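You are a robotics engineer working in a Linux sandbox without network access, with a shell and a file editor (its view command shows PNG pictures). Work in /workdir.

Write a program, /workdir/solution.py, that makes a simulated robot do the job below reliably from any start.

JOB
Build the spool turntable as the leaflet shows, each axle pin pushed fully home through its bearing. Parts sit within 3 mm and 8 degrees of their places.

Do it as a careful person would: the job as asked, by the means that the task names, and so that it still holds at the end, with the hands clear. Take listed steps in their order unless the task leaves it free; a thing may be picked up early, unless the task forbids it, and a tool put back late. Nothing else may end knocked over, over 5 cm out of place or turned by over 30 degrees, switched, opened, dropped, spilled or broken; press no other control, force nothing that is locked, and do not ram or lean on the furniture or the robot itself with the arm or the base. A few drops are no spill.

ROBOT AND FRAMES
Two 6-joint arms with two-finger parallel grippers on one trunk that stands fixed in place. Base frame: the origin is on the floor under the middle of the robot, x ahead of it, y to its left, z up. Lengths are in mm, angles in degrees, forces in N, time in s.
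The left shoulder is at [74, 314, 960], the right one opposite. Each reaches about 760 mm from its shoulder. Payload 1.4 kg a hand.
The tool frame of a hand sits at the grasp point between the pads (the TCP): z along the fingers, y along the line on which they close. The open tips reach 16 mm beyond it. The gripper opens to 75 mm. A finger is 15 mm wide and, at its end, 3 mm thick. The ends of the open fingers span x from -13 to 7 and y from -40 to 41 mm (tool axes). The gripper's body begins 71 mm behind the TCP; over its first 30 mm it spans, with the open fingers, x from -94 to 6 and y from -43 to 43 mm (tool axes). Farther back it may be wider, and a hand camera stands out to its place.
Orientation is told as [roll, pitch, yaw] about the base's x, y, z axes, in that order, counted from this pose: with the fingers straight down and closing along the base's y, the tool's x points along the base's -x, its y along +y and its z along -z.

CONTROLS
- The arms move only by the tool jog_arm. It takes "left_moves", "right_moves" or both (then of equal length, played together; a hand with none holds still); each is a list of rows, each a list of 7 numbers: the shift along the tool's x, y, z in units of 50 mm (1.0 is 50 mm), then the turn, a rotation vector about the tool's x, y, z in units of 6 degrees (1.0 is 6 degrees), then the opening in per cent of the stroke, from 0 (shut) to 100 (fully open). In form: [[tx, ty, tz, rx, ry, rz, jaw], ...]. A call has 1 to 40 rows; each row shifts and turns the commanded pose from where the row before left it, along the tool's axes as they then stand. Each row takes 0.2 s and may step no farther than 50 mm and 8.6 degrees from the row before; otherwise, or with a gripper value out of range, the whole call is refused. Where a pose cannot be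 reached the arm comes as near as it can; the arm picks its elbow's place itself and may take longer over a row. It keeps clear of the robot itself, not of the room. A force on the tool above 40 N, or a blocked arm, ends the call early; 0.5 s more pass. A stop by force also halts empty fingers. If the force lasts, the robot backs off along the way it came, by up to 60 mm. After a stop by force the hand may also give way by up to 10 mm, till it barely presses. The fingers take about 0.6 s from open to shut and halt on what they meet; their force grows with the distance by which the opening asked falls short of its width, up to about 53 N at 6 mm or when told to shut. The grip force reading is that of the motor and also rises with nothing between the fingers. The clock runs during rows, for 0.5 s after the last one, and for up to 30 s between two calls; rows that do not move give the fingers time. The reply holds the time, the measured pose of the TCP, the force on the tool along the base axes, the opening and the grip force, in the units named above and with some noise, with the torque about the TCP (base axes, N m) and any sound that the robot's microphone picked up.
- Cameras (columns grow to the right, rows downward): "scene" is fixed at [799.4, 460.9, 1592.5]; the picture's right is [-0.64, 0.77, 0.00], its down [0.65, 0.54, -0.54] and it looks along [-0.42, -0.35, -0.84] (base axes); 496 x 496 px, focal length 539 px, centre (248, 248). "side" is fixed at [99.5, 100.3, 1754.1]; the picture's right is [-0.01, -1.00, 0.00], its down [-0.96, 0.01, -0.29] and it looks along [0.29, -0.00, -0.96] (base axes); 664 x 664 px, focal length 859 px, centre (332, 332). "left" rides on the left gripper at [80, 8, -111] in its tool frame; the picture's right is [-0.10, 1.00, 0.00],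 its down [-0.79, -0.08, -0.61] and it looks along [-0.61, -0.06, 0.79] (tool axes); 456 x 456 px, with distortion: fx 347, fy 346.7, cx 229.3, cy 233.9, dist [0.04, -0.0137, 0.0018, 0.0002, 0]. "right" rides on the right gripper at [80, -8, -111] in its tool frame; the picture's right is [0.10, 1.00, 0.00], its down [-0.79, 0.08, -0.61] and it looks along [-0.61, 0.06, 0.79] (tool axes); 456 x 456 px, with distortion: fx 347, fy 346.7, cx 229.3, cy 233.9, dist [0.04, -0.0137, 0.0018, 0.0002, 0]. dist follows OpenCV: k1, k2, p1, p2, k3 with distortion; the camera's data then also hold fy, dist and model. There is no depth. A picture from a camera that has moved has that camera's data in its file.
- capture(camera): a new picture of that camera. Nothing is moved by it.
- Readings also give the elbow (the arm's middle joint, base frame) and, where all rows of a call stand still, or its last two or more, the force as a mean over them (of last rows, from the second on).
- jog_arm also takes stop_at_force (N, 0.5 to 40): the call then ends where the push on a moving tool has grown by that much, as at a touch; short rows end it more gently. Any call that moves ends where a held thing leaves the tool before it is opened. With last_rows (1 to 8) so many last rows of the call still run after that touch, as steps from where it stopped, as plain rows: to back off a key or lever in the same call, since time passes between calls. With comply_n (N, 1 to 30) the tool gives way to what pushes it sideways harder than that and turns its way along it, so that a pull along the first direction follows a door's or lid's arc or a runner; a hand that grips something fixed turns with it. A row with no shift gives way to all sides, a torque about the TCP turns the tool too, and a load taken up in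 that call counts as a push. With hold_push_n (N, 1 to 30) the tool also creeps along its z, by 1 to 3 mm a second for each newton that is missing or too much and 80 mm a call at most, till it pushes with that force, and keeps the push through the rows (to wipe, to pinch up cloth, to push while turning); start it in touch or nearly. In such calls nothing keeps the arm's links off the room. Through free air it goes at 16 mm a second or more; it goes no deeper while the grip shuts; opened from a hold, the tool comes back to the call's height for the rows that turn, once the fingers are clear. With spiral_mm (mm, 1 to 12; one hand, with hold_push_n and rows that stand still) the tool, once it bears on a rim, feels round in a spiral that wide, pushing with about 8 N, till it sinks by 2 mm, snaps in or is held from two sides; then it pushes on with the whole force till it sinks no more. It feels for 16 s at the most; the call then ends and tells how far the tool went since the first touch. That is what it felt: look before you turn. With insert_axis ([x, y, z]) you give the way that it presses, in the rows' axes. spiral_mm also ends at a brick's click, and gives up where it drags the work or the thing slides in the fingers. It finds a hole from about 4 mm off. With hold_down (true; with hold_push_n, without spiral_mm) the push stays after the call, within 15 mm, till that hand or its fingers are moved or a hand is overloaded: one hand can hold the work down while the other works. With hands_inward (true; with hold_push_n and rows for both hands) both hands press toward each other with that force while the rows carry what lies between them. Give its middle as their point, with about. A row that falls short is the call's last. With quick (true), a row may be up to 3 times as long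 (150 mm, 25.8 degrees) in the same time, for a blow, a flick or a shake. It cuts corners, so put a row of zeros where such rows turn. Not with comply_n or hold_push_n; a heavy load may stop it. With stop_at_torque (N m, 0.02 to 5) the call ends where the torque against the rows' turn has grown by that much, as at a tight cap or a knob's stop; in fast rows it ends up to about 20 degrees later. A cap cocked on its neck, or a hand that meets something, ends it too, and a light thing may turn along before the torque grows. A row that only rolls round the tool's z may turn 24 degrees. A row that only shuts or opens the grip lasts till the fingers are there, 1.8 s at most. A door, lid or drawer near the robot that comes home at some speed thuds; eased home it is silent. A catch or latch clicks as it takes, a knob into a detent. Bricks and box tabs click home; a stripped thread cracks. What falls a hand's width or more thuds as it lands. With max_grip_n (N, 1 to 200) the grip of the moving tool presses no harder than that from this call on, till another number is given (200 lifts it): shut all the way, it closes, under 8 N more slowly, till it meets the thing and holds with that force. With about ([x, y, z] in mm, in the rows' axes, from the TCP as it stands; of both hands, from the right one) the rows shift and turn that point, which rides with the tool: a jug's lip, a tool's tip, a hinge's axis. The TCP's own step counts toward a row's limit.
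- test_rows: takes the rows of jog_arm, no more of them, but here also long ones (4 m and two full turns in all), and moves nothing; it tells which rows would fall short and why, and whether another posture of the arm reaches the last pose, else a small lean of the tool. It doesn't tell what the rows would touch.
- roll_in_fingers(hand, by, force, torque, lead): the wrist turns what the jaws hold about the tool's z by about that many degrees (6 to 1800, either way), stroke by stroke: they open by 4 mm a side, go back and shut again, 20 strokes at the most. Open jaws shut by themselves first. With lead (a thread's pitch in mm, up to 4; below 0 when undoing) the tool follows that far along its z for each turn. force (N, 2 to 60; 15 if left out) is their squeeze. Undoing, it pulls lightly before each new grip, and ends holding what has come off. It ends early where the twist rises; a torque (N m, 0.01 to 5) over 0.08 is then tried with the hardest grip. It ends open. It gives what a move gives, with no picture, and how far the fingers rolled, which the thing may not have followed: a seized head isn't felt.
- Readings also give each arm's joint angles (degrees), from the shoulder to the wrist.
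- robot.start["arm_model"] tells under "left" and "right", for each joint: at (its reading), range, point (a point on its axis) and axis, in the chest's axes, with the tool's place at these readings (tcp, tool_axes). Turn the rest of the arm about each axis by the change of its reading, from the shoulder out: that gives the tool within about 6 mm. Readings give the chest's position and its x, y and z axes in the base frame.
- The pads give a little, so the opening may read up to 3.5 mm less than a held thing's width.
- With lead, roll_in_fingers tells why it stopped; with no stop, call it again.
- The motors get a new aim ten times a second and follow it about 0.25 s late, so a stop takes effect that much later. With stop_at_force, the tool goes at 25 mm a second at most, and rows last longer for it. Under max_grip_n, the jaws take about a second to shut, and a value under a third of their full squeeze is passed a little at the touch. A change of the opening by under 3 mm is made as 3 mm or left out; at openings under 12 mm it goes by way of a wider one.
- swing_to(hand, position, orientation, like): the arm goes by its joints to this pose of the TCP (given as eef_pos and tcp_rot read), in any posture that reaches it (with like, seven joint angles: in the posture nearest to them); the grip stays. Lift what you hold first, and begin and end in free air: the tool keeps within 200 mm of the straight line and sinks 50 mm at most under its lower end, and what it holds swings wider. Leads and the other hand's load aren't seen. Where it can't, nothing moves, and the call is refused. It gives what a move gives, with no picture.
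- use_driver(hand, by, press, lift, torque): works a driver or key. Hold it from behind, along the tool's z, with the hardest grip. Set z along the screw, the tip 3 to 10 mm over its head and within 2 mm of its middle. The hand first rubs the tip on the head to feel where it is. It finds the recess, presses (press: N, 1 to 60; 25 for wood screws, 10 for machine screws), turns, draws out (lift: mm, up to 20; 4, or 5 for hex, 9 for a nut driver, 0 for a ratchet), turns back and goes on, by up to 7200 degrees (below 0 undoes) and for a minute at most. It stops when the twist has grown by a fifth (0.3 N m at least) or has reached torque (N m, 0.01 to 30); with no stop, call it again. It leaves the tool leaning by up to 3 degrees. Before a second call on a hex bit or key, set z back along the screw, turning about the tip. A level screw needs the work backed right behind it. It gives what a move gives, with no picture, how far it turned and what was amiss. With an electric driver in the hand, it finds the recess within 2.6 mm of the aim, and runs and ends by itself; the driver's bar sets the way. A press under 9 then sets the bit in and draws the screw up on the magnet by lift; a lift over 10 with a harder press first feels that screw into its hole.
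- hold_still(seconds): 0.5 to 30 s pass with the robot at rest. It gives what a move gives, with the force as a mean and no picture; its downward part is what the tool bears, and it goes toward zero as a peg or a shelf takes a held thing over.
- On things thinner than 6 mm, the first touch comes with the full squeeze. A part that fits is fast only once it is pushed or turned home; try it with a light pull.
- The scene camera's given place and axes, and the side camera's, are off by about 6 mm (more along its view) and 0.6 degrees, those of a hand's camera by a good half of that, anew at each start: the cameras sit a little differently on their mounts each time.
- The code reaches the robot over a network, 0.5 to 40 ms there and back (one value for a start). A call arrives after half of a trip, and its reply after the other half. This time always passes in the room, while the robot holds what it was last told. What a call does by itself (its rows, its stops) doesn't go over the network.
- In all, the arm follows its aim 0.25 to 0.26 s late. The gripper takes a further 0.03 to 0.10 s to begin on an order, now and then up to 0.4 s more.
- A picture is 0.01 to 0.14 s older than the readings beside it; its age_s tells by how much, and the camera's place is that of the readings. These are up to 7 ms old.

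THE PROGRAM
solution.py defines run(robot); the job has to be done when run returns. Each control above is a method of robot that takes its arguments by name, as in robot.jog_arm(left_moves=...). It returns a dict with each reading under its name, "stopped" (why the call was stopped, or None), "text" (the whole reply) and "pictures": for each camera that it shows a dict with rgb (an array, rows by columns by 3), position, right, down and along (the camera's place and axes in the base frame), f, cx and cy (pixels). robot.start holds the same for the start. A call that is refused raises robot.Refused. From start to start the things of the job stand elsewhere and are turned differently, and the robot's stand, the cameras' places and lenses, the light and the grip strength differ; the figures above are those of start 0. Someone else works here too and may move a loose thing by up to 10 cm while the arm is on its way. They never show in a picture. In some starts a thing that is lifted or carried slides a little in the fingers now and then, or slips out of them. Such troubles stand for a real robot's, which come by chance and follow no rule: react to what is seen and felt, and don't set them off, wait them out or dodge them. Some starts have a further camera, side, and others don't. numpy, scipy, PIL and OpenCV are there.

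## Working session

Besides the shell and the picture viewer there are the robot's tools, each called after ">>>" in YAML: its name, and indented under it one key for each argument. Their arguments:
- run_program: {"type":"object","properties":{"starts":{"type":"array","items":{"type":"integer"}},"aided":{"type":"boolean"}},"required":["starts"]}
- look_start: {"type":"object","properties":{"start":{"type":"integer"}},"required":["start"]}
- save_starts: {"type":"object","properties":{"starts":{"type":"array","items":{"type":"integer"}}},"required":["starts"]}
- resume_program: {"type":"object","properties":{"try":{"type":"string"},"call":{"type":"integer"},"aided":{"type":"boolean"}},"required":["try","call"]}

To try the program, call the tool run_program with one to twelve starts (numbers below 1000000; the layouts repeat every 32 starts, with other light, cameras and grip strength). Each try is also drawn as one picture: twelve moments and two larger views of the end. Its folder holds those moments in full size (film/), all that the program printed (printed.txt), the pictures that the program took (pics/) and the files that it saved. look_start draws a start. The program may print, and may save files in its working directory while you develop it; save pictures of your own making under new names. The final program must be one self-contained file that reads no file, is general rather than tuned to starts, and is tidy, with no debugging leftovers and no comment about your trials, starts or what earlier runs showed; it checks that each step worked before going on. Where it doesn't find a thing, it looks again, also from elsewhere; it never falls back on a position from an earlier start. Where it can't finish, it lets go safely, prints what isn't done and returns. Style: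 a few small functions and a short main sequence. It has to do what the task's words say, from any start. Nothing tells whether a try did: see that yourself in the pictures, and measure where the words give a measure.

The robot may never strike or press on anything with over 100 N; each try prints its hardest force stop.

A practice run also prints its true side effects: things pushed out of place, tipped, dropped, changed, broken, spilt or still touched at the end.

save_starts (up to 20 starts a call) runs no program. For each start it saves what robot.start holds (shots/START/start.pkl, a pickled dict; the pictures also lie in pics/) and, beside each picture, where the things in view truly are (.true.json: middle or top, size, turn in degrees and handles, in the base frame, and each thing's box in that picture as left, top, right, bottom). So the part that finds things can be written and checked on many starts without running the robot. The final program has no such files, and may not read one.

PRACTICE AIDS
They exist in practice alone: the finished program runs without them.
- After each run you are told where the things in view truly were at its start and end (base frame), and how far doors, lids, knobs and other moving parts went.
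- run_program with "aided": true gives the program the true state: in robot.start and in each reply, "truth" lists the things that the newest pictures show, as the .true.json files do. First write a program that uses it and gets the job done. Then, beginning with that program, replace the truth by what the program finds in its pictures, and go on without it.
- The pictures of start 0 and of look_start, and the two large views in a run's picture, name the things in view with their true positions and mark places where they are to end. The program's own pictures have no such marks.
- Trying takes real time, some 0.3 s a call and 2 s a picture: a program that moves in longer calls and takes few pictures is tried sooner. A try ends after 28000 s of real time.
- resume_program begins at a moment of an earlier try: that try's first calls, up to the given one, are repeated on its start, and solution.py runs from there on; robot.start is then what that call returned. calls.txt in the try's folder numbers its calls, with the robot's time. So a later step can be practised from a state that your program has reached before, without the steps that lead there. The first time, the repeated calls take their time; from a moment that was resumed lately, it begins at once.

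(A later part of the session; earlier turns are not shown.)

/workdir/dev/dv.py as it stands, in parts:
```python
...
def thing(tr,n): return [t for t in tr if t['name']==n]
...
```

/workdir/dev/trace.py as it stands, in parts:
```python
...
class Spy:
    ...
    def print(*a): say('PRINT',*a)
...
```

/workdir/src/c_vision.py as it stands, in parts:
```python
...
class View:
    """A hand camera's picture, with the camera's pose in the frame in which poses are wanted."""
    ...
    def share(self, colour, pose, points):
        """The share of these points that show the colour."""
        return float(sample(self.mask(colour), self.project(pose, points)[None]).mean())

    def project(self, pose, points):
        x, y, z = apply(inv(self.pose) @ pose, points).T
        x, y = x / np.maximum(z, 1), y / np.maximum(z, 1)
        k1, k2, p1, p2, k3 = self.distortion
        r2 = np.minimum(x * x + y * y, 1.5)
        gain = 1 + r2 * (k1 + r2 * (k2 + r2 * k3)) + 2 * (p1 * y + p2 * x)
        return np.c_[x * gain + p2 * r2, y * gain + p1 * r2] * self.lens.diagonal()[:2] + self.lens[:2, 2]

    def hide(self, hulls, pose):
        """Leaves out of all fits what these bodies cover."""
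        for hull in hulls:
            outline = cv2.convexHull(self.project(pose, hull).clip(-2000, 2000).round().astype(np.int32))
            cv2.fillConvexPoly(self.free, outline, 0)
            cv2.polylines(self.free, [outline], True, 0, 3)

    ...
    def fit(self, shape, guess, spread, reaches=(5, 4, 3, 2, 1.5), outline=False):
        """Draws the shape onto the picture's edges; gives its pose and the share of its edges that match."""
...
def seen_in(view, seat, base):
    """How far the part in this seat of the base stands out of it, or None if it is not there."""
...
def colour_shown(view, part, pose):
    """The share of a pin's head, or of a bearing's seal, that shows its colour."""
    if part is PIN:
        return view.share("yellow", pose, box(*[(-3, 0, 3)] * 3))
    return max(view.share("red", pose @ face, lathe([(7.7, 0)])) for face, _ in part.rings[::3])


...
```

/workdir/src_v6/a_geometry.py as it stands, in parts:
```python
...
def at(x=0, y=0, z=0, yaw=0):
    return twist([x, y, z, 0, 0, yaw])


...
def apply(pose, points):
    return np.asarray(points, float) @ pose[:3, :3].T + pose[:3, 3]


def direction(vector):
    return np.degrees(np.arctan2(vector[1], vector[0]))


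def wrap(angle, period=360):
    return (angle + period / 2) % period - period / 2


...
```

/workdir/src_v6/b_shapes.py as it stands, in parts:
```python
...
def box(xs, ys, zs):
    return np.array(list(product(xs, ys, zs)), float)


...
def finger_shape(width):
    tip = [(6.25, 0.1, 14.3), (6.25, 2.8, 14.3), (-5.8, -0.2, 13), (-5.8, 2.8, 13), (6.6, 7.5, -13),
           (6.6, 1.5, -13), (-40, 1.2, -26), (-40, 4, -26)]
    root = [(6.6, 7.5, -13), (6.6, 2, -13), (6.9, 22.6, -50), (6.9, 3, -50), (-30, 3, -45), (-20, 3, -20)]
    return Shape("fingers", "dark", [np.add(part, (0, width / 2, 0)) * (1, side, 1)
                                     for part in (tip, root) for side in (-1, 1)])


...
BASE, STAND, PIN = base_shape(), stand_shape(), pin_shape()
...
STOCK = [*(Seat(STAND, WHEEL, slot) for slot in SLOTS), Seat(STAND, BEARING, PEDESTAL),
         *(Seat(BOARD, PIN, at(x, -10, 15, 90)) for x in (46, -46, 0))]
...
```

```bash
cd /workdir; cat dev/trace.py dev/drop.py dev/m1.py dev/m4.py; cat dev/dv.py dev/t9b.py; ls runs/029_start3597 | head; cat runs/029_start3597/printed.txt | head -30
```

```text
import pickle, time, os
np.set_printoptions(suppress=True,linewidth=200,precision=2)
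import sys
QS=[]; LOG=[]; VIEWS=[]; SPY=[]
class Spy:
    def __init__(s,r): s._r=r; s.start=r.start; s.Refused=r.Refused; s.n=0; s.truth=r.start.get('truth'); LOG.append(('start',dict(r.start),None)); SPY.append(s)
    def __getattr__(s,name):
        f=getattr(s._r,name)
        def g(**k):
            rep=f(**k); s.n+=1; LOG.append(('cap' if name=='capture' else name,dict(rep),k))
            if rep.get('truth'): s.truth=rep['truth']
            if rep.get('stopped'): say('   STOPPED',name,rep['stopped'])
            return rep
        return g
_log=open('trace.txt','w')
import builtins
def say(*a): builtins.print(f'[{SPY[0].n}]',*a,file=_log,flush=True)
def thing(tr,n): return [t for t in tr if t['name']==n]
def overlay(view,items,scale=2):
    m=cv2.resize((255*(view.image[:380,:,::-1].clip(0,255)/255.)**.75).astype(np.uint8),None,fx=scale,fy=scale,interpolation=cv2.INTER_CUBIC)
    for k,(shape,T,q) in enumerate(items):
        i=shape.visible(apply(inv(T),view.pose[:3,3]))
        if not len(i): continue
        px=view.project(T,shape.points[i]); fr=sample(view.free,px[None])[0]
        for u,f in zip((px+.5)*scale-.5,fr):
            if abs(u).max()<5000 and (f>.99 or shape.radius<40): cv2.circle(m,(int(u[0]*16),int(u[1]*16)),7,(255,0,255) if shape.radius>40 else (255,0,0),-1,cv2.LINE_AA,4)
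        cv2.putText(m,f'{shape.name} {q:.2f}',(3,m.shape[0]-30-22*k),0,.7,(0,255,0),2)
    cv2.putText(m,f'call {view.n}',(3,m.shape[0]-6),0,.7,(0,255,0),2)
    return m
def flush():
    os.makedirs('ov',exist_ok=True)
    if VIEWS:
        v=VIEWS[-1]; cv2.imwrite(f'ov/{v.n:04d}.jpg',overlay(v,v.items)); v.image=v.hue=v.saturation=v.free=v.dark=None
def save():
    flush()
    pickle.dump(LOG,open('log.pkl','wb')); pickle.dump([(v.n,v.pose,v.tool,v.width,[(s.name,T,q) for s,T,q in v.items]) for v in VIEWS],open('fits.pkl','wb'))
def hook(owner,name,after=None,before=None):
    f=owner[name] if isinstance(owner,dict) else getattr(owner,name)
    def g(*a,**k):
        if before: before(*a,**k)
        try: r=f(*a,**k)
        except Trouble as e:
            if not hasattr(e,'said'): e.said=1; say('TROUBLE in',name,':',e)
            raise
        if after: after(r,*a,**k)
        return r
    if isinstance(owner,dict): owner[name]=g
    else: setattr(owner,name,g)
def pose6(T): return np.r_[T[:3,3],Rotation.from_matrix(T[:3,:3]).as_euler('xyz',degrees=True)].round(1)
if 'Hand' in globals():
    def _v(r,v,*a): v.items=[]; v.n=SPY[0].n; v.last=None
    hook(View,'__init__',_v)
    def _f(r,v,shape,*a,**k): v.last=(shape,*r); QS.append(r[1])
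    hook(View,'fit',_f)
    def _l(r,h): r.tool=h.pose; r.width=h.width; flush(); VIEWS.append(r)
    hook(Hand,'look',_l)
    def _t(r,v,shape,guess,*a,**k): v.items.append((loaded(shape),*r)); say(f'  track {shape.name} q{r[1]:.2f}',pose6(r[0]),'moved',untwist(inv(guess)@r[0]).round(1))
    hook(globals(),'track',_t)
    def _d(r,v,shape,*a):
        say('  discover',shape.name,None if r is None else pose6(r))
        if r is not None: v.items.append((shape,r,v.last[2]))
    hook(globals(),'discover',_d)
    def _h(r,h,v):
        q=QS[0]; v.items.append((h.held,h.pose@h.focus,q)); say(f'  held {h.held.name} q{QS[0]:.2f}/{max(QS):.2f}',pose6(pitched(180)@h.focus),'w',h.width)
    hook(Hand,'check_held',_h,lambda *a: QS.clear())
    hook(Arm,'grip',lambda r,h,w,*a: say(f'  grip {h.side} {w:.0f} -> {r}',h.reply[h.side+'_gripper_force']))
    hook(Arm,'nudge',lambda r,h,g,p,t: say('  nudged to',untwist(inv(h.pose@p)@g@p).round(1)),lambda h,g,p,t: say('  nudge from',untwist(inv(h.pose@p)@g@p).round(1)))
    hook(Hand,'steer',lambda r,h,s,site,*a,**k: say('  steered',h.miss(s,site).round(1),'lean',round(np.degrees(np.arccos(-h.pose[2,2]))),'j3',round(h.joints[2])))
    hook(Hand,'let_go',None,lambda h,w: say('  letgo',h.held.name,h.reply[h.side+'_wrist_force']))
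    def _m(r,h,s,site):
        if h.held and sys._getframe(2).f_code.co_name!='steer': say('  miss',r.round(1))
    hook(Hand,'miss',_m)
    def _o(r,*a): say('  offset',r.round(1),'true',true_offset())
    hook(globals(),'offset',_o)
    def _s(r,v,s,b):
        if s.part is not PIN: v.items.append(v.last)
        say(f'  seen_in {s.part.name} {r if r is None else round(r,1)} q{max(QS[-27 if s.part is PIN else -1:]):.2f}')
    hook(globals(),'seen_in',_s)
    def _fo(r,v,shape,guess,*a):
        if sys._getframe(2).f_code.co_name=='locate': v.items.append((shape,*r)); say(f'  follow {shape.name} m{r[1]:.2f}',pose6(r[0]),'moved',untwist(inv(guess)@r[0]).round(1))
    hook(globals(),'follow',_fo)
    def _st(r,l,part,place,aside,least):
        say('  strays',place.round(),aside,[(s.name[:4],round(m,2),*pose6(p)[[0,1,2,5]].round().tolist()) for p,m,s in r])
        VIEWS[-1].items+=[(s,p,m) for p,m,s in r]
    hook(globals(),'strays',_st)
    hook(globals(),'find_stray',lambda r,*a: tr('axle' if r is PIN else 'skate'))
    hook(globals(),'stray_grip',lambda r,l,p,s: say('  stray_grip lean',round(np.degrees(np.arccos(-(l.known[s]@r[0])[2,2]))),'head',round(direction((l.known[s]@r[0])[:3,1])-90),'w',round(r[1]),r[2],'room',round(l.room(raised(l.known[s]@r[0],4),r[1]+10),1)))
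    hook(globals(),'lay_down',lambda r,l,p: say('  laid',pose6(l.pose@l.focus),'tool',pose6(l.pose@pitched(180))))
    for _n in ('shift_base','fetch','recover','lay_down','squeeze_pin','lower','take_platter','watch_base'):
        if _n in globals(): hook(globals(),_n,None,lambda *a,_n=_n,**k: say('=',_n,[getattr(x,'name',getattr(x,'side',np.round(x,0) if isinstance(x,(float,np.ndarray)) and np.size(x)<4 else '')) for x in a]))
    def print(*a): say('PRINT',*a)
def true_offset():
    T=SPY[0].truth or []; b=thing(T,'teal turntable base')
    if not b: return None
    b=np.array(b[0]['centre']); c=[np.array(t['centre'])-b-(0,0,26 if 'plat' in t['name'] else 13.5) for t in T if 'platter' in t['name'] or ('skate' in t['name'] and t['tilt']<45)]
    c=[x for x in c if norm(x[:2])<40]
    return max(c,key=lambda x:x[2]) if c else None
def checkpoint(*hands):
    sh={S.name:S for S in (BASE,STAND,BOARD,PLATTER,PIN,WHEEL,BEARING)}
    st=[{k:(({s.name:T for s,T in v.items()} if k=='known' else [s.name for s in v] if k=='missing' else getattr(v,'name',v))) for k,v in h.__dict__.items() if k not in('robot','reply')} for h in hands]
    pickle.dump((st,[s.filled for s in SEATS]),open(f'state_{SPY[0].n}.pkl','wb')); say('CHECKPOINT')
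def restore(robot,blob):
    sh={S.name:S for S in (BASE,STAND,BOARD,PLATTER,PIN,WHEEL,BEARING)}; out=[]
    sts,fl=pickle.loads(blob)
    for s,f in zip(SEATS,fl): s.filled=f
    for st in sts:
        h=Hand.__new__(Hand); h.__dict__.update(st); h.known={sh[k]:T for k,T in st['known'].items()}; h.held=sh.get(h.held); h.missing={sh[k] for k in st['missing']}; h.robot=robot; Arm.reply=robot.start; out.append(h)
    return out
def tr(*names): say('truth',[(t['name'][:6],t['centre'],t['yaw'],t['tilt']) for t in SPY[0].truth or [] if any(n in t['name'] for n in names)])

HUNTS=[]
def _fs(l,part,start):
    if len(HUNTS)>=2: raise RuntimeError('dev: hunts used up')
_find=find_stray
def find_stray(*a):
    _fs(*a)
    try: return _find(*a)
    except Trouble as e:
        if 'not to be seen' in str(e): HUNTS.append(1)
        raise
# dev: lets the held part go in mid-move, as a slip would
DROP={'at':None}
_send=Arm.send
def send(self,aims,**o):
    if DROP['at'] is None or not getattr(self,'held',None) or o or len(aims)<7: return _send(self,aims,**o)
    if DROP.get('skip',0)>0: DROP['skip']-=1; return _send(self,aims,**o)
    k=max(3,int((len(aims)-5)*DROP['at'])); DROP['at']=None
    real=self.robot; jaw=min(100,(self.width+9)/.75)
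    class R:
        def jog_arm(s,**kw):
            (key,rows),=kw.items()
            for r in rows[-2:]: r[6]=jaw
            return real.jog_arm(**{key:rows})
    self.robot=R()
    try: _send(self,aims[:k+2][:38])
    finally: self.robot=real
    _send(self,[self.aim]*4); say('INJECTED DROP of',self.held.name,'at',self.pose[:3,3].round())
    raise Trouble('injected drop')
Arm.send=send
_run=run
hook(globals(),'attempt',None,lambda step,l,r: (checkpoint(l,r),say('==',step.__name__,round(l.reply['clock']))))
def run(robot):
    robot=Spy(robot)
    try:
        _run(robot)
        robot.capture(camera='scene'); say('END',LOG[-2][1]['clock'])
    except Exception:
        import traceback; say('CRASH',traceback.format_exc()); raise
    finally: save()
# full pipeline with injected drops: PLAN = {part: which fetches (0-based) get dropped}
PLAN={WHEEL:[1],PIN:[1],BEARING:[0]}
_run=run
hook(globals(),'attempt',None,lambda step,l,r: (checkpoint(l,r),say('==',step.__name__,round(l.reply['clock']))))
COUNT={}
def _fe(r,l,part):
    k=COUNT[part]=COUNT.get(part,-1)+1
    if k in PLAN.get(part,()): DROP['at']=RNG.uniform(.1,1)
hook(globals(),'fetch',_fe)
def run(robot):
    global RNG
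    robot=Spy(robot); RNG=np.random.default_rng(int(abs(robot.start['left_wrist_force'][0]*10+robot.start['left_eef_pos'][0]*10)))
    try:
        _run(robot)
        robot.capture(camera='scene'); say('END',LOG[-2][1]['clock'])
    except Exception:
        import traceback; say('CRASH',traceback.format_exc()); raise
    finally: save()
# offline helpers
import sys,glob,pickle,json,time
sys.path.insert(0,'dev')
for f in sorted(glob.glob('src/[a-f]_*.py')): exec(open(f).read())
from mont import mont
np.set_printoptions(suppress=True,linewidth=200,precision=2)
def toolpose(rep,h): return frame(Rotation.from_euler('xyz',rep[h+'_tcp_rot'],degrees=True).as_matrix(),rep[h+'_eef_pos'])@pitched(180)
def campose(p): return frame(Rotation.from_matrix(np.c_[p['right'],p['down'],p['along']]).as_matrix(),p['position'])
def pics(run):
    out=[]
    for e in pickle.load(open(run+'/log.pkl','rb')):
        if 'left_eef_pos' in e[1]: last=e[1]
        if e[0]=='cap':
            for c,p in e[1]['pictures'].items(): out.append((c,p,e[1].get('truth'),last))
    return out
def overlay(view,items,scale=2,crop=None,outline=False,gamma=0.75,text=None,rgb=None):
    m=(255*((view.image if rgb is None else rgb)[...,::-1].clip(0,255)/255.)**gamma).astype(np.uint8); x0=y0=0
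    if crop is not None: x0,y0,x1,y1=[int(max(0,c)) for c in crop]; m=m[y0:y1,x0:x1]
    m=cv2.resize(m,None,fx=scale,fy=scale,interpolation=cv2.INTER_CUBIC)
    for shape,T in items:
        i=shape.visible(apply(inv(T),view.pose[:3,3]),outline)
        if not len(i): continue
        px=view.project(T,shape.points[i]); fr=sample(view.free,px[None])[0]
        for u,f in zip((px-[x0,y0]+.5)*scale-.5,fr):
            if abs(u).max()<5000 and f>.99: cv2.circle(m,(int(u[0]*16),int(u[1]*16)),8,(255,0,255),-1,cv2.LINE_AA,4)
    if text: cv2.putText(m,text,(3,m.shape[0]-6),0,.5,(0,255,0),1)
    return m
def thing(tr,n): return [t for t in tr if t['name']==n]
NAMES={'base':'teal turntable base','bearing stand':'bearing stand','pin board':'pin board','platter':'orange spool platter'}
exec(open('dev/t9.py').read().split("if __name__")[0])
for run in sys.argv[1:]:
    ims=[]; print(run); best={}
    for n,v,K,fl,T in views('runs/'+run):
        items=[]; t0=time.time(); table=K['base'][2,3]
        for part in (WHEEL,PIN):
            for pose,q,shape in loose_parts(v,part,table):
                d=min((norm(np.array(t['centre'])-apply(pose,(10.5,0,0) if shape is PIN else (0,0,0))),tuple(int(c) for c in t['centre']),t['tilt']) for t in T if ('axle' if part is PIN else 'skate') in t['name'])
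                if q>.6:
                    items.append((shape,pose)); best.setdefault((part.name[:3],*d[1:]) if d[0]<35 else 'FALSE',[]).append(f"{n}:{shape.name[0]}{q:.2f}/{np.degrees(np.arccos(abs(pose[2,2]))):.0f}"+('' if d[0]<35 else str(pose[:2,3].round())))
        ims.append(overlay(v,items,1,(0,0,456,365),text=f'{n} {time.time()-t0:.1f}s'))
    for t in T:
        if 'axle' in t['name'] or 'skate' in t['name']: best.setdefault(('pin' if 'axle' in t['name'] else 'upr',tuple(int(c) for c in t['centre']),t['tilt']),[])
    for k,x in best.items(): print('  ',k,' '.join(x))
    mont(ims,f'/tmp/m_{run}.png',4)
calls.txt
film
film.png
pics
printed.txt
solution.py
Trying again: stopped in row 7 (left hand): the held thing left the tool; the commanded pose is now the measured one.
Trying again: the upright bearing that fell is not to be seen.
Trying again: the upright bearing that fell is not to be seen.
Trying again: the upright bearing that fell is not to be seen.
Trying again: the upright bearing that fell is not to be seen.
Trying again: the upright bearing that fell is not to be seen.
Trying again: the upright bearing that fell is not to be seen.
Trying again: the upright bearing that fell is not to be seen.
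Trying again: the upright bearing that fell is not to be seen.
Trying again: the upright bearing that fell is not to be seen.
Trying again: the upright bearing that fell is not to be seen.
Trying again: the upright bearing that fell is not to be seen.
Not done: the upright bearings, the axle pins, the flat bearing, the platter
```

```bash
cd /workdir; head -60 runs/029_start3597/calls.txt | cut -c1-200; ls runs/029_start3597/pics | head -60; cat dev/mont.py
```

```text
1 3.3 s jog_arm
2 5.7 s jog_arm
3 5.7 s capture
4 10.4 s jog_arm
5 13.3 s jog_arm
6 13.3 s capture
7 18.2 s jog_arm
8 18.2 s capture
9 23.5 s jog_arm
10 25.0 s jog_arm
11 29.3 s jog_arm
12 29.3 s capture
13 33.3 s jog_arm
14 33.3 s capture
15 36.7 s jog_arm
16 36.7 s capture
17 40.6 s jog_arm
18 48.3 s jog_arm
19 49.6 s jog_arm
20 52.4 s jog_arm
21 52.4 s capture
22 57.4 s jog_arm
23 59.1 s jog_arm
24 63.3 s jog_arm
25 63.3 s capture
26 67.0 s jog_arm
27 67.1 s capture
28 70.4 s jog_arm
29 72.5 s jog_arm
30 72.5 s capture
31 75.6 s jog_arm
32 77.5 s jog_arm
33 79.5 s jog_arm
34 81.1 s jog_arm
35 84.3 s jog_arm
36 84.3 s capture
37 88.2 s jog_arm
38 88.2 s capture
39 93.0 s jog_arm
40 93.0 s capture
41 97.3 s jog_arm
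42 97.3 s capture
43 103.3 s jog_arm
44 103.3 s capture
45 109.2 s jog_arm
46 109.2 s capture
47 114.6 s jog_arm
48 114.6 s capture
49 122.1 s jog_arm
50 122.1 s capture
51 126.5 s jog_arm
52 126.5 s capture
53 134.6 s jog_arm
54 134.6 s capture
55 139.9 s jog_arm
56 139.9 s capture
57 150.4 s jog_arm
58 150.4 s capture
59 157.9 s jog_arm
60 157.9 s capture
000_left.json
000_left.png
000_right.json
000_right.png
000_scene.json
000_scene.png
000_side.json
000_side.png
004_right.json
004_right.png
008_left.json
008_left.png
010_left.json
010_left.png
016_right.json
016_right.png
018_right.json
018_right.png
021_right.json
021_right.png
027_right.json
027_right.png
033_left.json
033_left.png
035_left.json
035_left.png
039_left.json
039_left.png
047_left.json
047_left.png
050_left.json
050_left.png
052_left.json
052_left.png
055_left.json
055_left.png
058_left.json
058_left.png
061_left.json
061_left.png
063_left.json
063_left.png
066_left.json
066_left.png
068_left.json
068_left.png
071_left.json
071_left.png
073_left.json
073_left.png
076_left.json
076_left.png
078_left.json
078_left.png
081_left.json
081_left.png
083_left.json
083_left.png
086_left.json
086_left.png
import sys,cv2,numpy as np
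def mont(files,out,cols=3,scale=1.0,crop=None):
    ims=[]
    for f in files:
        m=cv2.imread(f) if isinstance(f,str) else f
        if crop: m=m[crop[1]:crop[3],crop[0]:crop[2]]
        m=cv2.resize(m,None,fx=scale,fy=scale,interpolation=cv2.INTER_CUBIC)
        if isinstance(f,str): cv2.putText(m,f.split('/')[-1][:-4],(3,14),0,0.5,(255,0,255),1)
        ims.append(m)
    h=max(m.shape[0] for m in ims);w=max(m.shape[1] for m in ims)
    rows=(len(ims)+cols-1)//cols
    W=np.zeros((h*rows,w*cols,3),np.uint8)
    for i,m in enumerate(ims): W[h*(i//cols):h*(i//cols)+m.shape[0],w*(i%cols):w*(i%cols)+m.shape[1]]=m
    cv2.imwrite(out,W)
if __name__=='__main__':
    mont(sys.argv[4:],sys.argv[1],int(sys.argv[2]),float(sys.argv[3]))
```

```bash
cd /workdir; P=runs/029_start3597/pics; python3 dev/mont.py /tmp/a.png 3 1.0 $P/033_left.png $P/039_left.png $P/047_left.png $P/050_left.png $P/052_left.png $P/055_left.png $P/058_left.png $P/061_left.png $P/063_left.png
```

```text
(no output)
```

View /tmp/a.png

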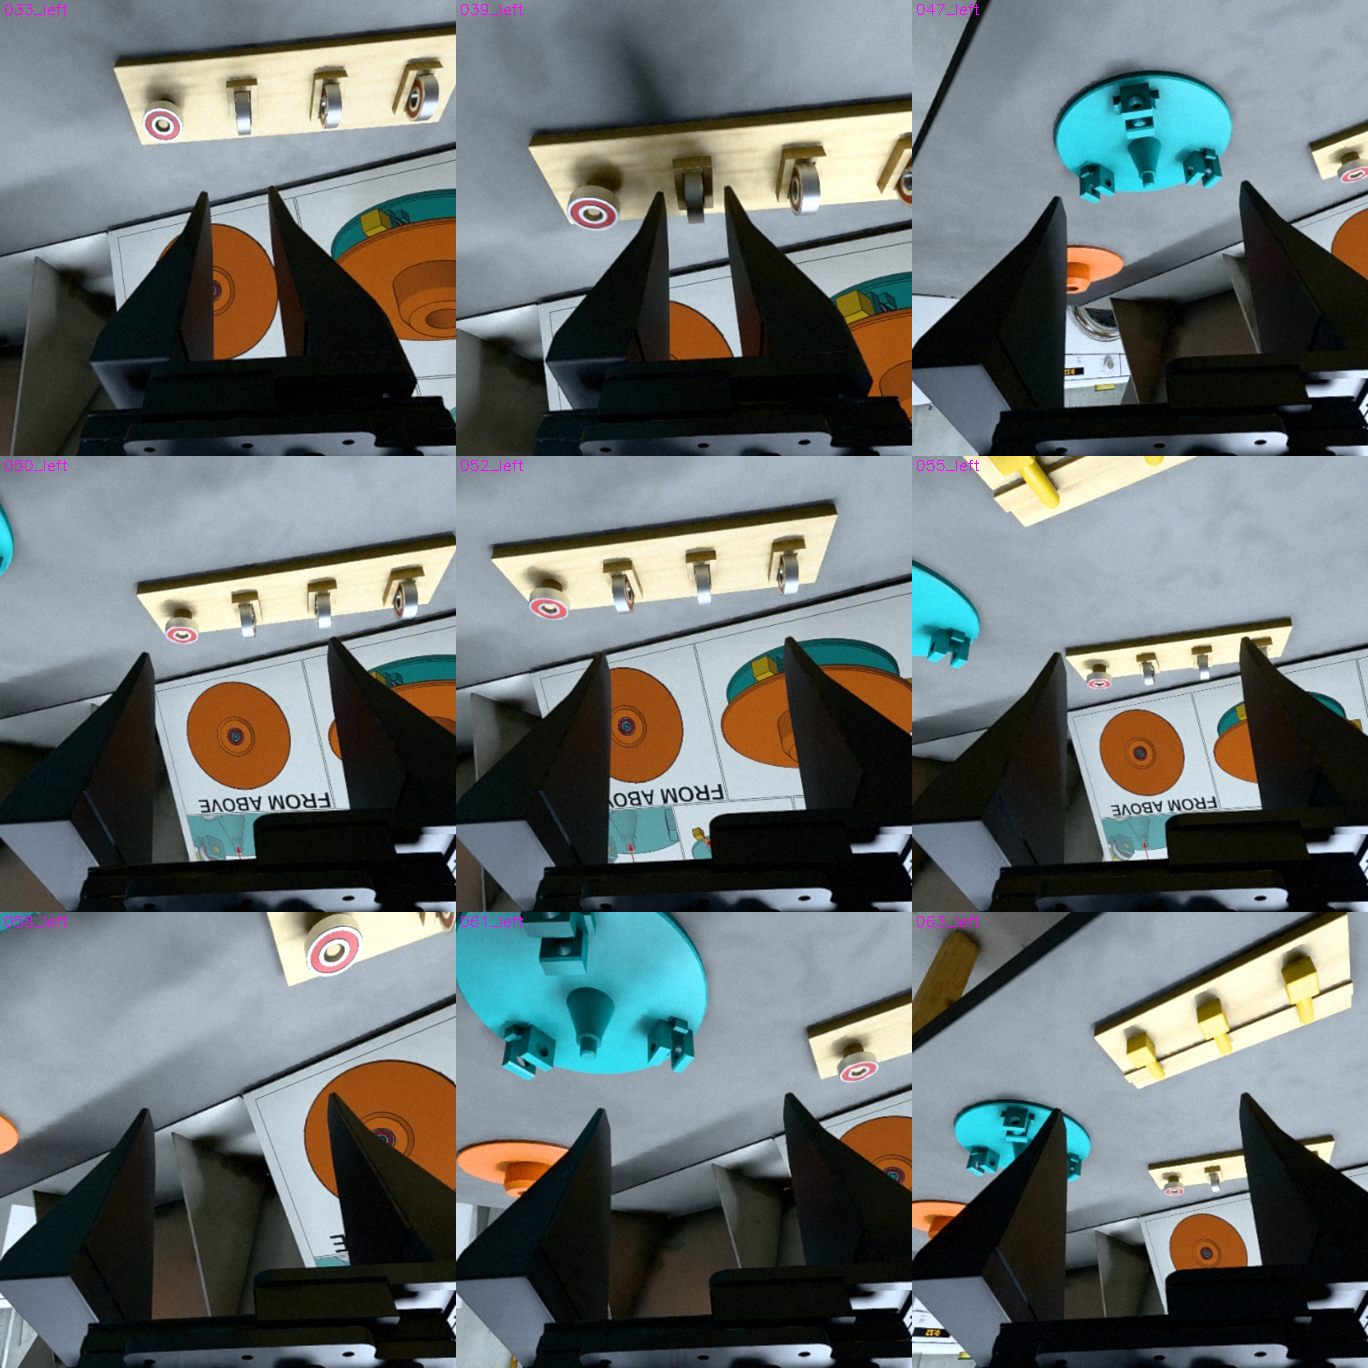

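```bash
cd /workdir; cat dev/t9.py | head -40; ls runs | tr '\n' ' ' | cut -c1-3000; df -h /workdir | tail -1
```

```text
exec(open('dev/dv.py').read())
RESTS={WHEEL:[(BEARING,at(z=3.5)),*((WHEEL,at(0,0,11,yaw)) for yaw in range(0,180,30))],
       PIN:[*((PIN,at(0,0,7,yaw)@at(-6)) for yaw in range(0,360,30)),*((PIN,at(0,0,7,yaw)@pitched(-90)) for yaw in (0,30,60))]}
def views(run):
    F=pickle.load(open(run+'/fits.pkl','rb')); L=pickle.load(open(run+'/log.pkl','rb'))
    st,fl=pickle.load(open(sorted(glob.glob(run+'/state_*.pkl'))[-1],'rb'))
    g=[int(l[1:l.index(']')]) for l in open(run+'/trace.txt') if 'GRID' in l][0]
    for n,vp,tool,w,items in F:
        if n<=g: continue
        side,p=list(L[n][1]['pictures'].items())[0]
        v=View(p,vp); v.free[365:]=0; v.hide(finger_shape(round(w)).hulls,tool)
        yield n,v,st[0]['known'],fl,L[n][1]['truth']
if __name__=='__main__':
  for run in sys.argv[1:]:
    ims=[]; print(run)
    for n,v,K,fl,T in views('runs/'+run):
        items=[]; t0=time.time(); table=K['base'][2,3]
        for part in (WHEEL,PIN):
            for place in blots(v,part,table):
                fits=[(*v.fit(shape,at(*place[:2],table)@rest,(8,8,6,4,4,15),(10,7,5,4,3,2,1.5)),shape) for shape,rest in RESTS[part]]
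                pose,q,shape=best_of(fits)
                P=pose[:3,3]; d=min((norm(np.array(t['centre'])-apply(pose,(10.5,0,0) if shape is PIN else (0,0,0))),t['centre'],t['tilt']) for t in T if ('axle' if part is PIN else 'skate') in t['name'])
                sh=v.share('yellow',pose,box(*[(-3,0,3)]*3)) if part is PIN else max(v.share('red',pose@shape.rings[k][0]@at(),lathe([(7.7,0)],16)) if 0 else v.share('red',pose@shape.rings[k][0],lathe([(7.7,0)],16)) for k in (0,3))
                if q>.45: print(' ',n,shape.name[:7],f'q{q:.2f} sh{sh:.2f}',P.round(),'near',round(d[0]),d[1:]); items.append((shape,pose))
        ims.append(overlay(v,items,1,(0,0,456,365),text=f'{n} {time.time()-t0:.1f}s'))
    mont(ims,f'/tmp/m_{run}.png',4)
004_start0 005_start0 006_start0 006_start1 007_start0 007_start1 008_start18 009_start0 009_start5 010_start3 011_start15 011_start19 011_start2 011_start21 011_start22 011_start26 011_start28 011_start4 012_start0 013_start0 014_start0 014_start4 015_start4 016_start21 016_start4 017_start0 017_start4 018_start1 018_start2 018_start3 018_start4 018_start6 018_start7 019_start10027 019_start1005 019_start2021 019_start3018 019_start4012 019_start5001 019_start6015 019_start7028 019_start8010 019_start9035 020_start3208 020_start3214 020_start3215 020_start3216 020_start3217 020_start3218 020_start3219 020_start3221 020_start3222 020_start3223 020_start3224 020_start3225 021_start3200 021_start3203 021_start3219 021_start3226 021_start3228 021_start3230 022_start19 023_start3219 023_start3223 023_start3226 023_start3230 023_start3233 023_start3236 024_start3300 024_start3301 024_start3302 024_start3322 024_start3324 024_start3326 025_start3411 025_start3414 025_start3415 025_start3419 025_start3421 025_start3422 026_start3301 026_start3322 026_start3326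 026_start3443 026_start3447 026_start3450 027_start3524 027_start3525 027_start3530 027_start3532 027_start3535 027_start3537 027_start3540 027_start3541 027_start3542 027_start3546 027_start3547 027_start3548 028_start3552 028_start3553 028_start3555 028_start3558 028_start3560 028_start3562 029_start3586 029_start3591 029_start3593 029_start3595 029_start3597 029_start3598 029_start3600 029_start3602 029_start3603 029_start3607 029_start3608 029_start3609 
/dev/vda        252G  7.7G   74G  10% /
```

```bash
cd /workdir; cat > dev/t12.py <<'EOF'
# how well are filled and emptied STOCK seats told apart
exec(open('dev/dv.py').read())
rows=[]
for run in sys.argv[2:]:
    try: F=pickle.load(open(run+'/fits.pkl','rb')); L=pickle.load(open(run+'/log.pkl','rb'))
    except Exception as e: continue
    for n,vp,tool,w,items in F:
        its=[(nm,T,q) for nm,T,q in items if nm in('bearing stand','pin board') and q>.55]
        if not its or not L[n][1].get('truth'): continue
        side,p=list(L[n][1]['pictures'].items())[0]
        v=View(p,vp); v.free[365:]=0; v.hide(finger_shape(round(w)).hulls,tool); TR=L[n][1]['truth']
        for nm,T,q in its:
            h=thing(TR,nm)
            if not h: continue
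            H=at(*h[0]['centre'][:2],730,h[0]['yaw'])
            if abs(wrap(direction(T[:3,0])-h[0]['yaw']))>90: H=H@at(yaw=180)
            for k,seat in enumerate(STOCK):
                if seat.holder.name!=nm: continue
                home=T@seat.pose; px=v.project(home,[(0,0,0)])[0]
                if not(25<px[0]<430 and 25<px[1]<340): continue
                c=apply(H@seat.pose,(10.5,0,0) if seat.part is PIN else (0,0,0))
                d=min([norm(np.array(t['centre'])-c) for t in TR if 'skate' in t['name'] or 'axle' in t['name']]+[99])
                pose,qq=v.fit(seat.shape,home,(1.5,1.5,1.5,2,2,2),(3,2,1.5))
                sh=norm((inv(home)@pose)[:3,3])
                wood=v.share('wood',home,box((-4,0,4),(-1,1),(7,)))
                rows.append((run[5:],n,k,seat.part.name,d,qq,sh,wood,colour_shown(v,seat.part,pose),norm((home-vp)[:3,3]),seen_in(v,seat,T),w))
pickle.dump(rows,open(sys.argv[1],'wb'))
EOF
(python3 dev/t12.py /tmp/r1.pkl runs/027_* runs/025_* & python3 dev/t12.py /tmp/r2.pkl runs/024_* runs/026_* runs/020_*; wait)
cat > /tmp/an.py <<'EOF'
import pickle,numpy as np
R=pickle.load(open('/tmp/r1.pkl','rb'))+pickle.load(open('/tmp/r2.pkl','rb'))
np.set_printoptions(precision=2,suppress=True,linewidth=200)
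for part in ('upright bearing','flat bearing','pin'):
  for far in (0,1):
    for lab,f in (('full',lambda d:d<5),('empty',lambda d:d>25)):
        r=[x for x in R if x[3]==part and f(x[4]) and (x[9]>215)==far]
        if not r: continue
        P=lambda i:np.percentile([x[i] for x in r],[0,2,10,50,90,98,100])
        print(part,'far' if far else 'near',lab,len(r),'q',P(5),'wood',P(7),'col',P(8),'seen',round(np.mean([x[10] is not None for x in r]),2))
EOF
python3 /tmp/an.py
```

```text
upright bearing near full 415 q [0.02 0.22 0.34 0.69 0.85 0.91 0.94] wood [0.   0.   0.   0.   0.33 0.69 1.  ] col [0.   0.   0.   0.   0.07 0.18 0.3 ] seen 0.81
upright bearing near empty 337 q [0.08 0.12 0.16 0.24 0.36 0.48 0.57] wood [0.   0.   0.   0.93 1.   1.   1.  ] col [0. 0. 0. 0. 0. 0. 0.] seen 0.01
upright bearing far full 103 q [0.   0.25 0.35 0.68 0.81 0.86 0.97] wood [0.   0.   0.   0.   0.43 1.   1.  ] col [0.   0.   0.   0.   0.   0.31 0.64] seen 0.79
upright bearing far empty 751 q [0.   0.08 0.16 0.27 0.4  0.48 0.62] wood [0.   0.   0.   0.39 1.   1.   1.  ] col [0. 0. 0. 0. 0. 0. 0.] seen 0.01
flat bearing near full 189 q [0.21 0.25 0.33 0.87 0.93 0.95 0.97] wood [0.   0.   0.   0.17 0.46 0.67 0.67] col [0.17 0.25 0.5  1.   1.   1.   1.  ] seen 0.8
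flat bearing far full 299 q [0.   0.24 0.36 0.69 0.92 0.96 0.98] wood [0.   0.   0.   0.   0.36 0.67 1.  ] col [0.   0.03 0.24 0.85 1.   1.   1.  ] seen 0.7
flat bearing far empty 4 q [0.1  0.1  0.1  0.12 0.14 0.15 0.15] wood [0. 0. 0. 0. 0. 0. 0.] col [0. 0. 0. 0. 0. 0. 0.] seen 0.0
pin near full 367 q [0.07 0.19 0.37 0.85 0.91 0.93 0.97] wood [0.33 1.   1.   1.   1.   1.   1.  ] col [0.88 1.   1.   1.   1.   1.   1.  ] seen 0.84
pin near empty 165 q [0.01 0.02 0.1  0.15 0.19 0.23 0.23] wood [0.33 1.   1.   1.   1.   1.   1.  ] col [0.   0.   0.29 1.   1.   1.   1.  ] seen 0.0
pin far full 160 q [0.1  0.15 0.27 0.85 0.93 0.95 1.  ] wood [0.  0.7 1.  1.  1.  1.  1. ] col [0.   0.13 1.   1.   1.   1.   1.  ] seen 0.81
pin far empty 119 q [0.   0.05 0.09 0.17 0.22 0.27 0.36] wood [0.   0.   0.52 1.   1.   1.   1.  ] col [0.   0.   0.43 1.   1.   1.   1.  ] seen 0.05
```

```bash
cd /workdir; cat >> /tmp/an.py <<'EOF'
print()
for part in ('upright bearing','flat bearing','pin'):
    r=[x for x in R if x[3]==part and x[4]<5 and x[11]>60 and x[9]<280]
    print(part,len(r),np.mean([x[10] is not None for x in r]),[(x[0],x[1],x[2],round(x[5],2),round(x[6],1),round(x[9])) for x in r if x[10] is None][:14])
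for part in ('upright bearing','flat bearing','pin'):
    print(part,'FALSE',[(x[0],x[1],x[2],round(x[4]),round(x[5],2),round(x[6],1),round(x[7],1),round(x[9])) for x in R if x[3]==part and x[4]>25 and x[10] is not None])
EOF
python3 /tmp/an.py | tail -6
```

```text
upright bearing 9 0.6666666666666666 [('026_start3322', 91, 2, 0.48, np.float64(0.7), 222), ('026_start3322', 115, 2, 0.44, np.float64(0.3), 234), ('026_start3322', 144, 2, 0.25, np.float64(0.7), 222)]
flat bearing 123 0.7479674796747967 [('026_start3301', 246, 3, 0.42, np.float64(0.8), 248), ('026_start3301', 272, 3, 0.5, np.float64(0.6), 255), ('026_start3301', 290, 3, 0.4, np.float64(0.6), 218), ('026_start3301', 294, 3, 0.51, np.float64(1.1), 274), ('026_start3301', 326, 3, 0.48, np.float64(0.4), 271), ('026_start3301', 330, 3, 0.49, np.float64(0.7), 205), ('026_start3301', 338, 3, 0.36, np.float64(0.4), 218), ('026_start3301', 352, 3, 0.46, np.float64(0.6), 275), ('026_start3301', 356, 3, 0.39, np.float64(0.6), 246), ('026_start3301', 374, 3, 0.42, np.float64(0.2), 272), ('026_start3301', 380, 3, 0.51, np.float64(0.8), 253), ('026_start3301', 392, 3, 0.46, np.float64(0.3), 242), ('026_start3301', 427, 3, 0.42, np.float64(0.8), 224), ('026_start3301', 437, 3, 0.5, np.float64(1.0), 260)]
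pin 92 0.967391304347826 [('026_start3301', 278, 6, 0.46, np.float64(1.1), 225), ('026_start3301', 318, 6, 0.27, np.float64(1.6), 260), ('026_start3301', 407, 6, 0.15, np.float64(0.4), 219)]
upright bearing FALSE [('027_start3525', 278, 0, 44, 0.54, np.float64(0.5), 0.0, 141), ('027_start3546', 295, 0, 44, 0.57, np.float64(0.2), 1.0, 180), ('027_start3547', 356, 0, 44, 0.52, np.float64(0.7), 0.9, 190), ('025_start3422', 305, 0, 44, 0.55, np.float64(1.1), 1.0, 188), ('026_start3301', 66, 0, 44, 0.57, np.float64(0.5), 0.1, 318), ('026_start3301', 87, 1, 46, 0.57, np.float64(1.8), 0.6, 306), ('026_start3301', 89, 1, 46, 0.62, np.float64(1.2), 0.7, 308), ('026_start3443', 118, 0, 45, 0.53, np.float64(1.7), 0.1, 322)]
flat bearing FALSE []
pin FALSE [('026_start3301', 364, 5, 46, 0.16, np.float64(0.7), 0.8, 318), ('026_start3450', 394, 4, 46, 0.14, np.float64(2.1), 1.0, 266), ('026_start3450', 496, 4, 46, 0.14, np.float64(2.2), 0.9, 277), ('026_start3450', 500, 4, 46, 0.16, np.float64(2.1), 1.0, 273), ('026_start3450', 506, 4, 46, 0.09, np.float64(0.4), 1.0, 329), ('026_start3450', 556, 4, 46, 0.18, np.float64(1.9), 1.0, 267)]
```

```bash
cd /workdir; cat dev/t10.py; for s in 3595 3598 3600; do cat runs/029_start$s/printed.txt | cut -c1-200; ls runs/029_start$s/pics | sed -n 9,20p | tr '\n' ' '; echo; done
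```

```text
exec(open('dev/dv.py').read())
import re,os
ims=[]
for f in sorted(glob.glob('runs/*/log.pkl')):
    d=f[:-8]
    if int(d[5:8])<18 or not os.path.exists(d+'/fits.pkl'): continue
    fits=pickle.load(open(d+'/fits.pkl','rb'))
    hit=[(n,pose,[T for s,T,q in it if s=='pin board'][0]) for n,pose,tool,w,it in fits[:6] if any(s=='pin board' for s,T,q in it)]
    if not hit: continue
    n,pose,T=hit[0]; L=pickle.load(open(f,'rb')); p=L[n][1]['pictures'].get('left')
    if p is None: continue
    # the logged view pose is levelled, the logged part pose may be from before: refit
    v=View(p,pose); T=discover(v,BOARD)
    if T is None: print(d,'none'); continue
    tb=thing(L[n][1].get('truth') or [],'pin board'); e=table_edge(v,BOARD,T)
    print(d[5:],'lay',int(d.split('start')[1])%32,'call',n,'edge',round(e),'board x',round(T[0,3]),'true',tb and tb[0]['centre'][0],'xmin',round(apply(T,BOARD.points)[:,0].min()))
    m=overlay(v,[(BOARD,T)],1,(0,0,456,300)); px=v.project(at(e,*T[1:3,3]),box((0,),(-150,150),(0,))).astype(int); cv2.line(m,tuple(px[0]),tuple(px[1]),(0,0,255),1); ims.append(m)
mont(ims[:30],'/tmp/m.png',6,0.6)
solution.py:391: RuntimeWarning: divide by zero encountered in divide
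  return np.median(xs[(abs(shades / np.median(shades[0]) - 1) > 0.3).argmax(0)])
solution.py:391: RuntimeWarning: invalid value encountered in divide
  return np.median(xs[(abs(shades / np.median(shades[0]) - 1) > 0.3).argmax(0)])
004_right.json 004_right.png 006_right.json 006_right.png 009_right.json 009_right.png 013_left.json 013_left.png 018_left.json 018_left.png 021_left.json 021_left.png 
solution.py:391: RuntimeWarning: divide by zero encountered in divide
  return np.median(xs[(abs(shades / np.median(shades[0]) - 1) > 0.3).argmax(0)])
solution.py:391: RuntimeWarning: invalid value encountered in divide
  return np.median(xs[(abs(shades / np.median(shades[0]) - 1) > 0.3).argmax(0)])
004_right.json 004_right.png 008_left.json 008_left.png 010_left.json 010_left.png 015_left.json 015_left.png 018_left.json 018_left.png 020_left.json 020_left.png 
solution.py:391: RuntimeWarning: divide by zero encountered in divide
  return np.median(xs[(abs(shades / np.median(shades[0]) - 1) > 0.3).argmax(0)])
solution.py:391: RuntimeWarning: invalid value encountered in divide
  return np.median(xs[(abs(shades / np.median(shades[0]) - 1) > 0.3).argmax(0)])
004_right.json 004_right.png 006_right.json 006_right.png 010_left.json 010_left.png 015_left.json 015_left.png 018_left.json 018_left.png 022_left.json 022_left.png 
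```

```bash
cd /workdir; P=runs/029_start; python3 dev/mont.py /tmp/a.png 3 0.8 ${P}3595/pics/013_left.png ${P}3598/pics/008_left.png ${P}3598/pics/010_left.png ${P}3600/pics/010_left.png ${P}3597/pics/008_left.png ${P}3597/pics/010_left.png; time python3 dev/t10.py 2>&1 | cut -c1-110
```

```text
020_start3222 lay 22 call 6 edge 342 board x 472 true 470.0 xmin 444
021_start3200 lay 0 call 6 edge 309 board x 380 true 376.0 xmin 335
021_start3203 lay 3 call 6 edge 323 board x 400 true 397.0 xmin 353
021_start3226 lay 26 call 8 edge 394 board x 468 true 464.0 xmin 424
021_start3228 lay 28 call 6 edge 340 board x 462 true 462.0 xmin 432
021_start3230 lay 30 call 6 edge 291 board x 356 true 355.0 xmin 313
023_start3226 lay 26 call 8 edge 394 board x 467 true 464.0 xmin 424
023_start3230 lay 30 call 6 edge 291 board x 355 true 355.0 xmin 313
023_start3233 lay 1 call 6 edge 306 board x 426 true 429.0 xmin 376
025_start3414 lay 22 call 6 edge 344 board x 475 true 470.0 xmin 446
025_start3415 lay 23 call 14 edge 227 board x 296 true 311.0 xmin 249
025_start3419 lay 27 call 6 edge 336 board x 460 true 464.0 xmin 418
025_start3421 lay 29 call 6 edge 293 board x 406 true 402.0 xmin 351
025_start3422 lay 30 call 6 edge 294 board x 356 true 355.0 xmin 314
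026_start3301 lay 5 call 6 edge 340 board x 444 true 443.0 xmin 394
026_start3322 lay 26 call 6 edge 389 board x 463 true 464.0 xmin 419
026_start3326 lay 30 call 6 edge 290 board x 355 true 355.0 xmin 312
026_start3447 lay 23 call 14 edge 228 board x 297 true 311.0 xmin 250
026_start3450 lay 26 call 8 edge 392 board x 468 true 464.0 xmin 424
027_start3524 lay 4 call 6 edge 340 board x 504 true 505.0 xmin 452
027_start3525 lay 5 call 6 edge 343 board x 446 true 443.0 xmin 397
027_start3530 lay 10 call 6 edge 336 board x 413 true 417.0 xmin 356
027_start3532 lay 12 call 6 edge 392 board x 494 true 492.0 xmin 456
027_start3535 lay 15 call 6 edge 387 board x 464 true 466.0 xmin 411
027_start3537 lay 17 call 8 edge 391 board x 478 true 477.0 xmin 449
027_start3540 lay 20 call 6 edge 342 board x 425 true 422.0 xmin 364
027_start3541 lay 21 call 6 edge 389 board x 476 true 476.0 xmin 421
027_start3542 lay 22 call 6 edge 343 board x 473 true 470.0 xmin 445
027_start3546 lay 26 call 6 edge 393 board x 467 true 464.0 xmin 423
027_start3547 lay 27 call 6 edge 338 board x 463 true 464.0 xmin 420
027_start3548 lay 28 call 6 edge 340 board x 462 true 462.0 xmin 432
028_start3552 lay 0 call 6 edge 300 board x 379 true 376.0 xmin 334
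028_start3553 lay 1 call 6 edge 305 board x 429 true 429.0 xmin 379
028_start3555 lay 3 call 6 edge 328 board x 400 true 397.0 xmin 352
028_start3558 lay 6 call 6 edge 288 board x 361 true 370.0 xmin 318
028_start3560 lay 8 call 8 edge 290 board x 435 true 436.0 xmin 378
028_start3562 lay 10 call 6 edge 337 board x 412 true 417.0 xmin 355
real	0m15.919s
user	0m18.340s
sys	0m1.316s
```

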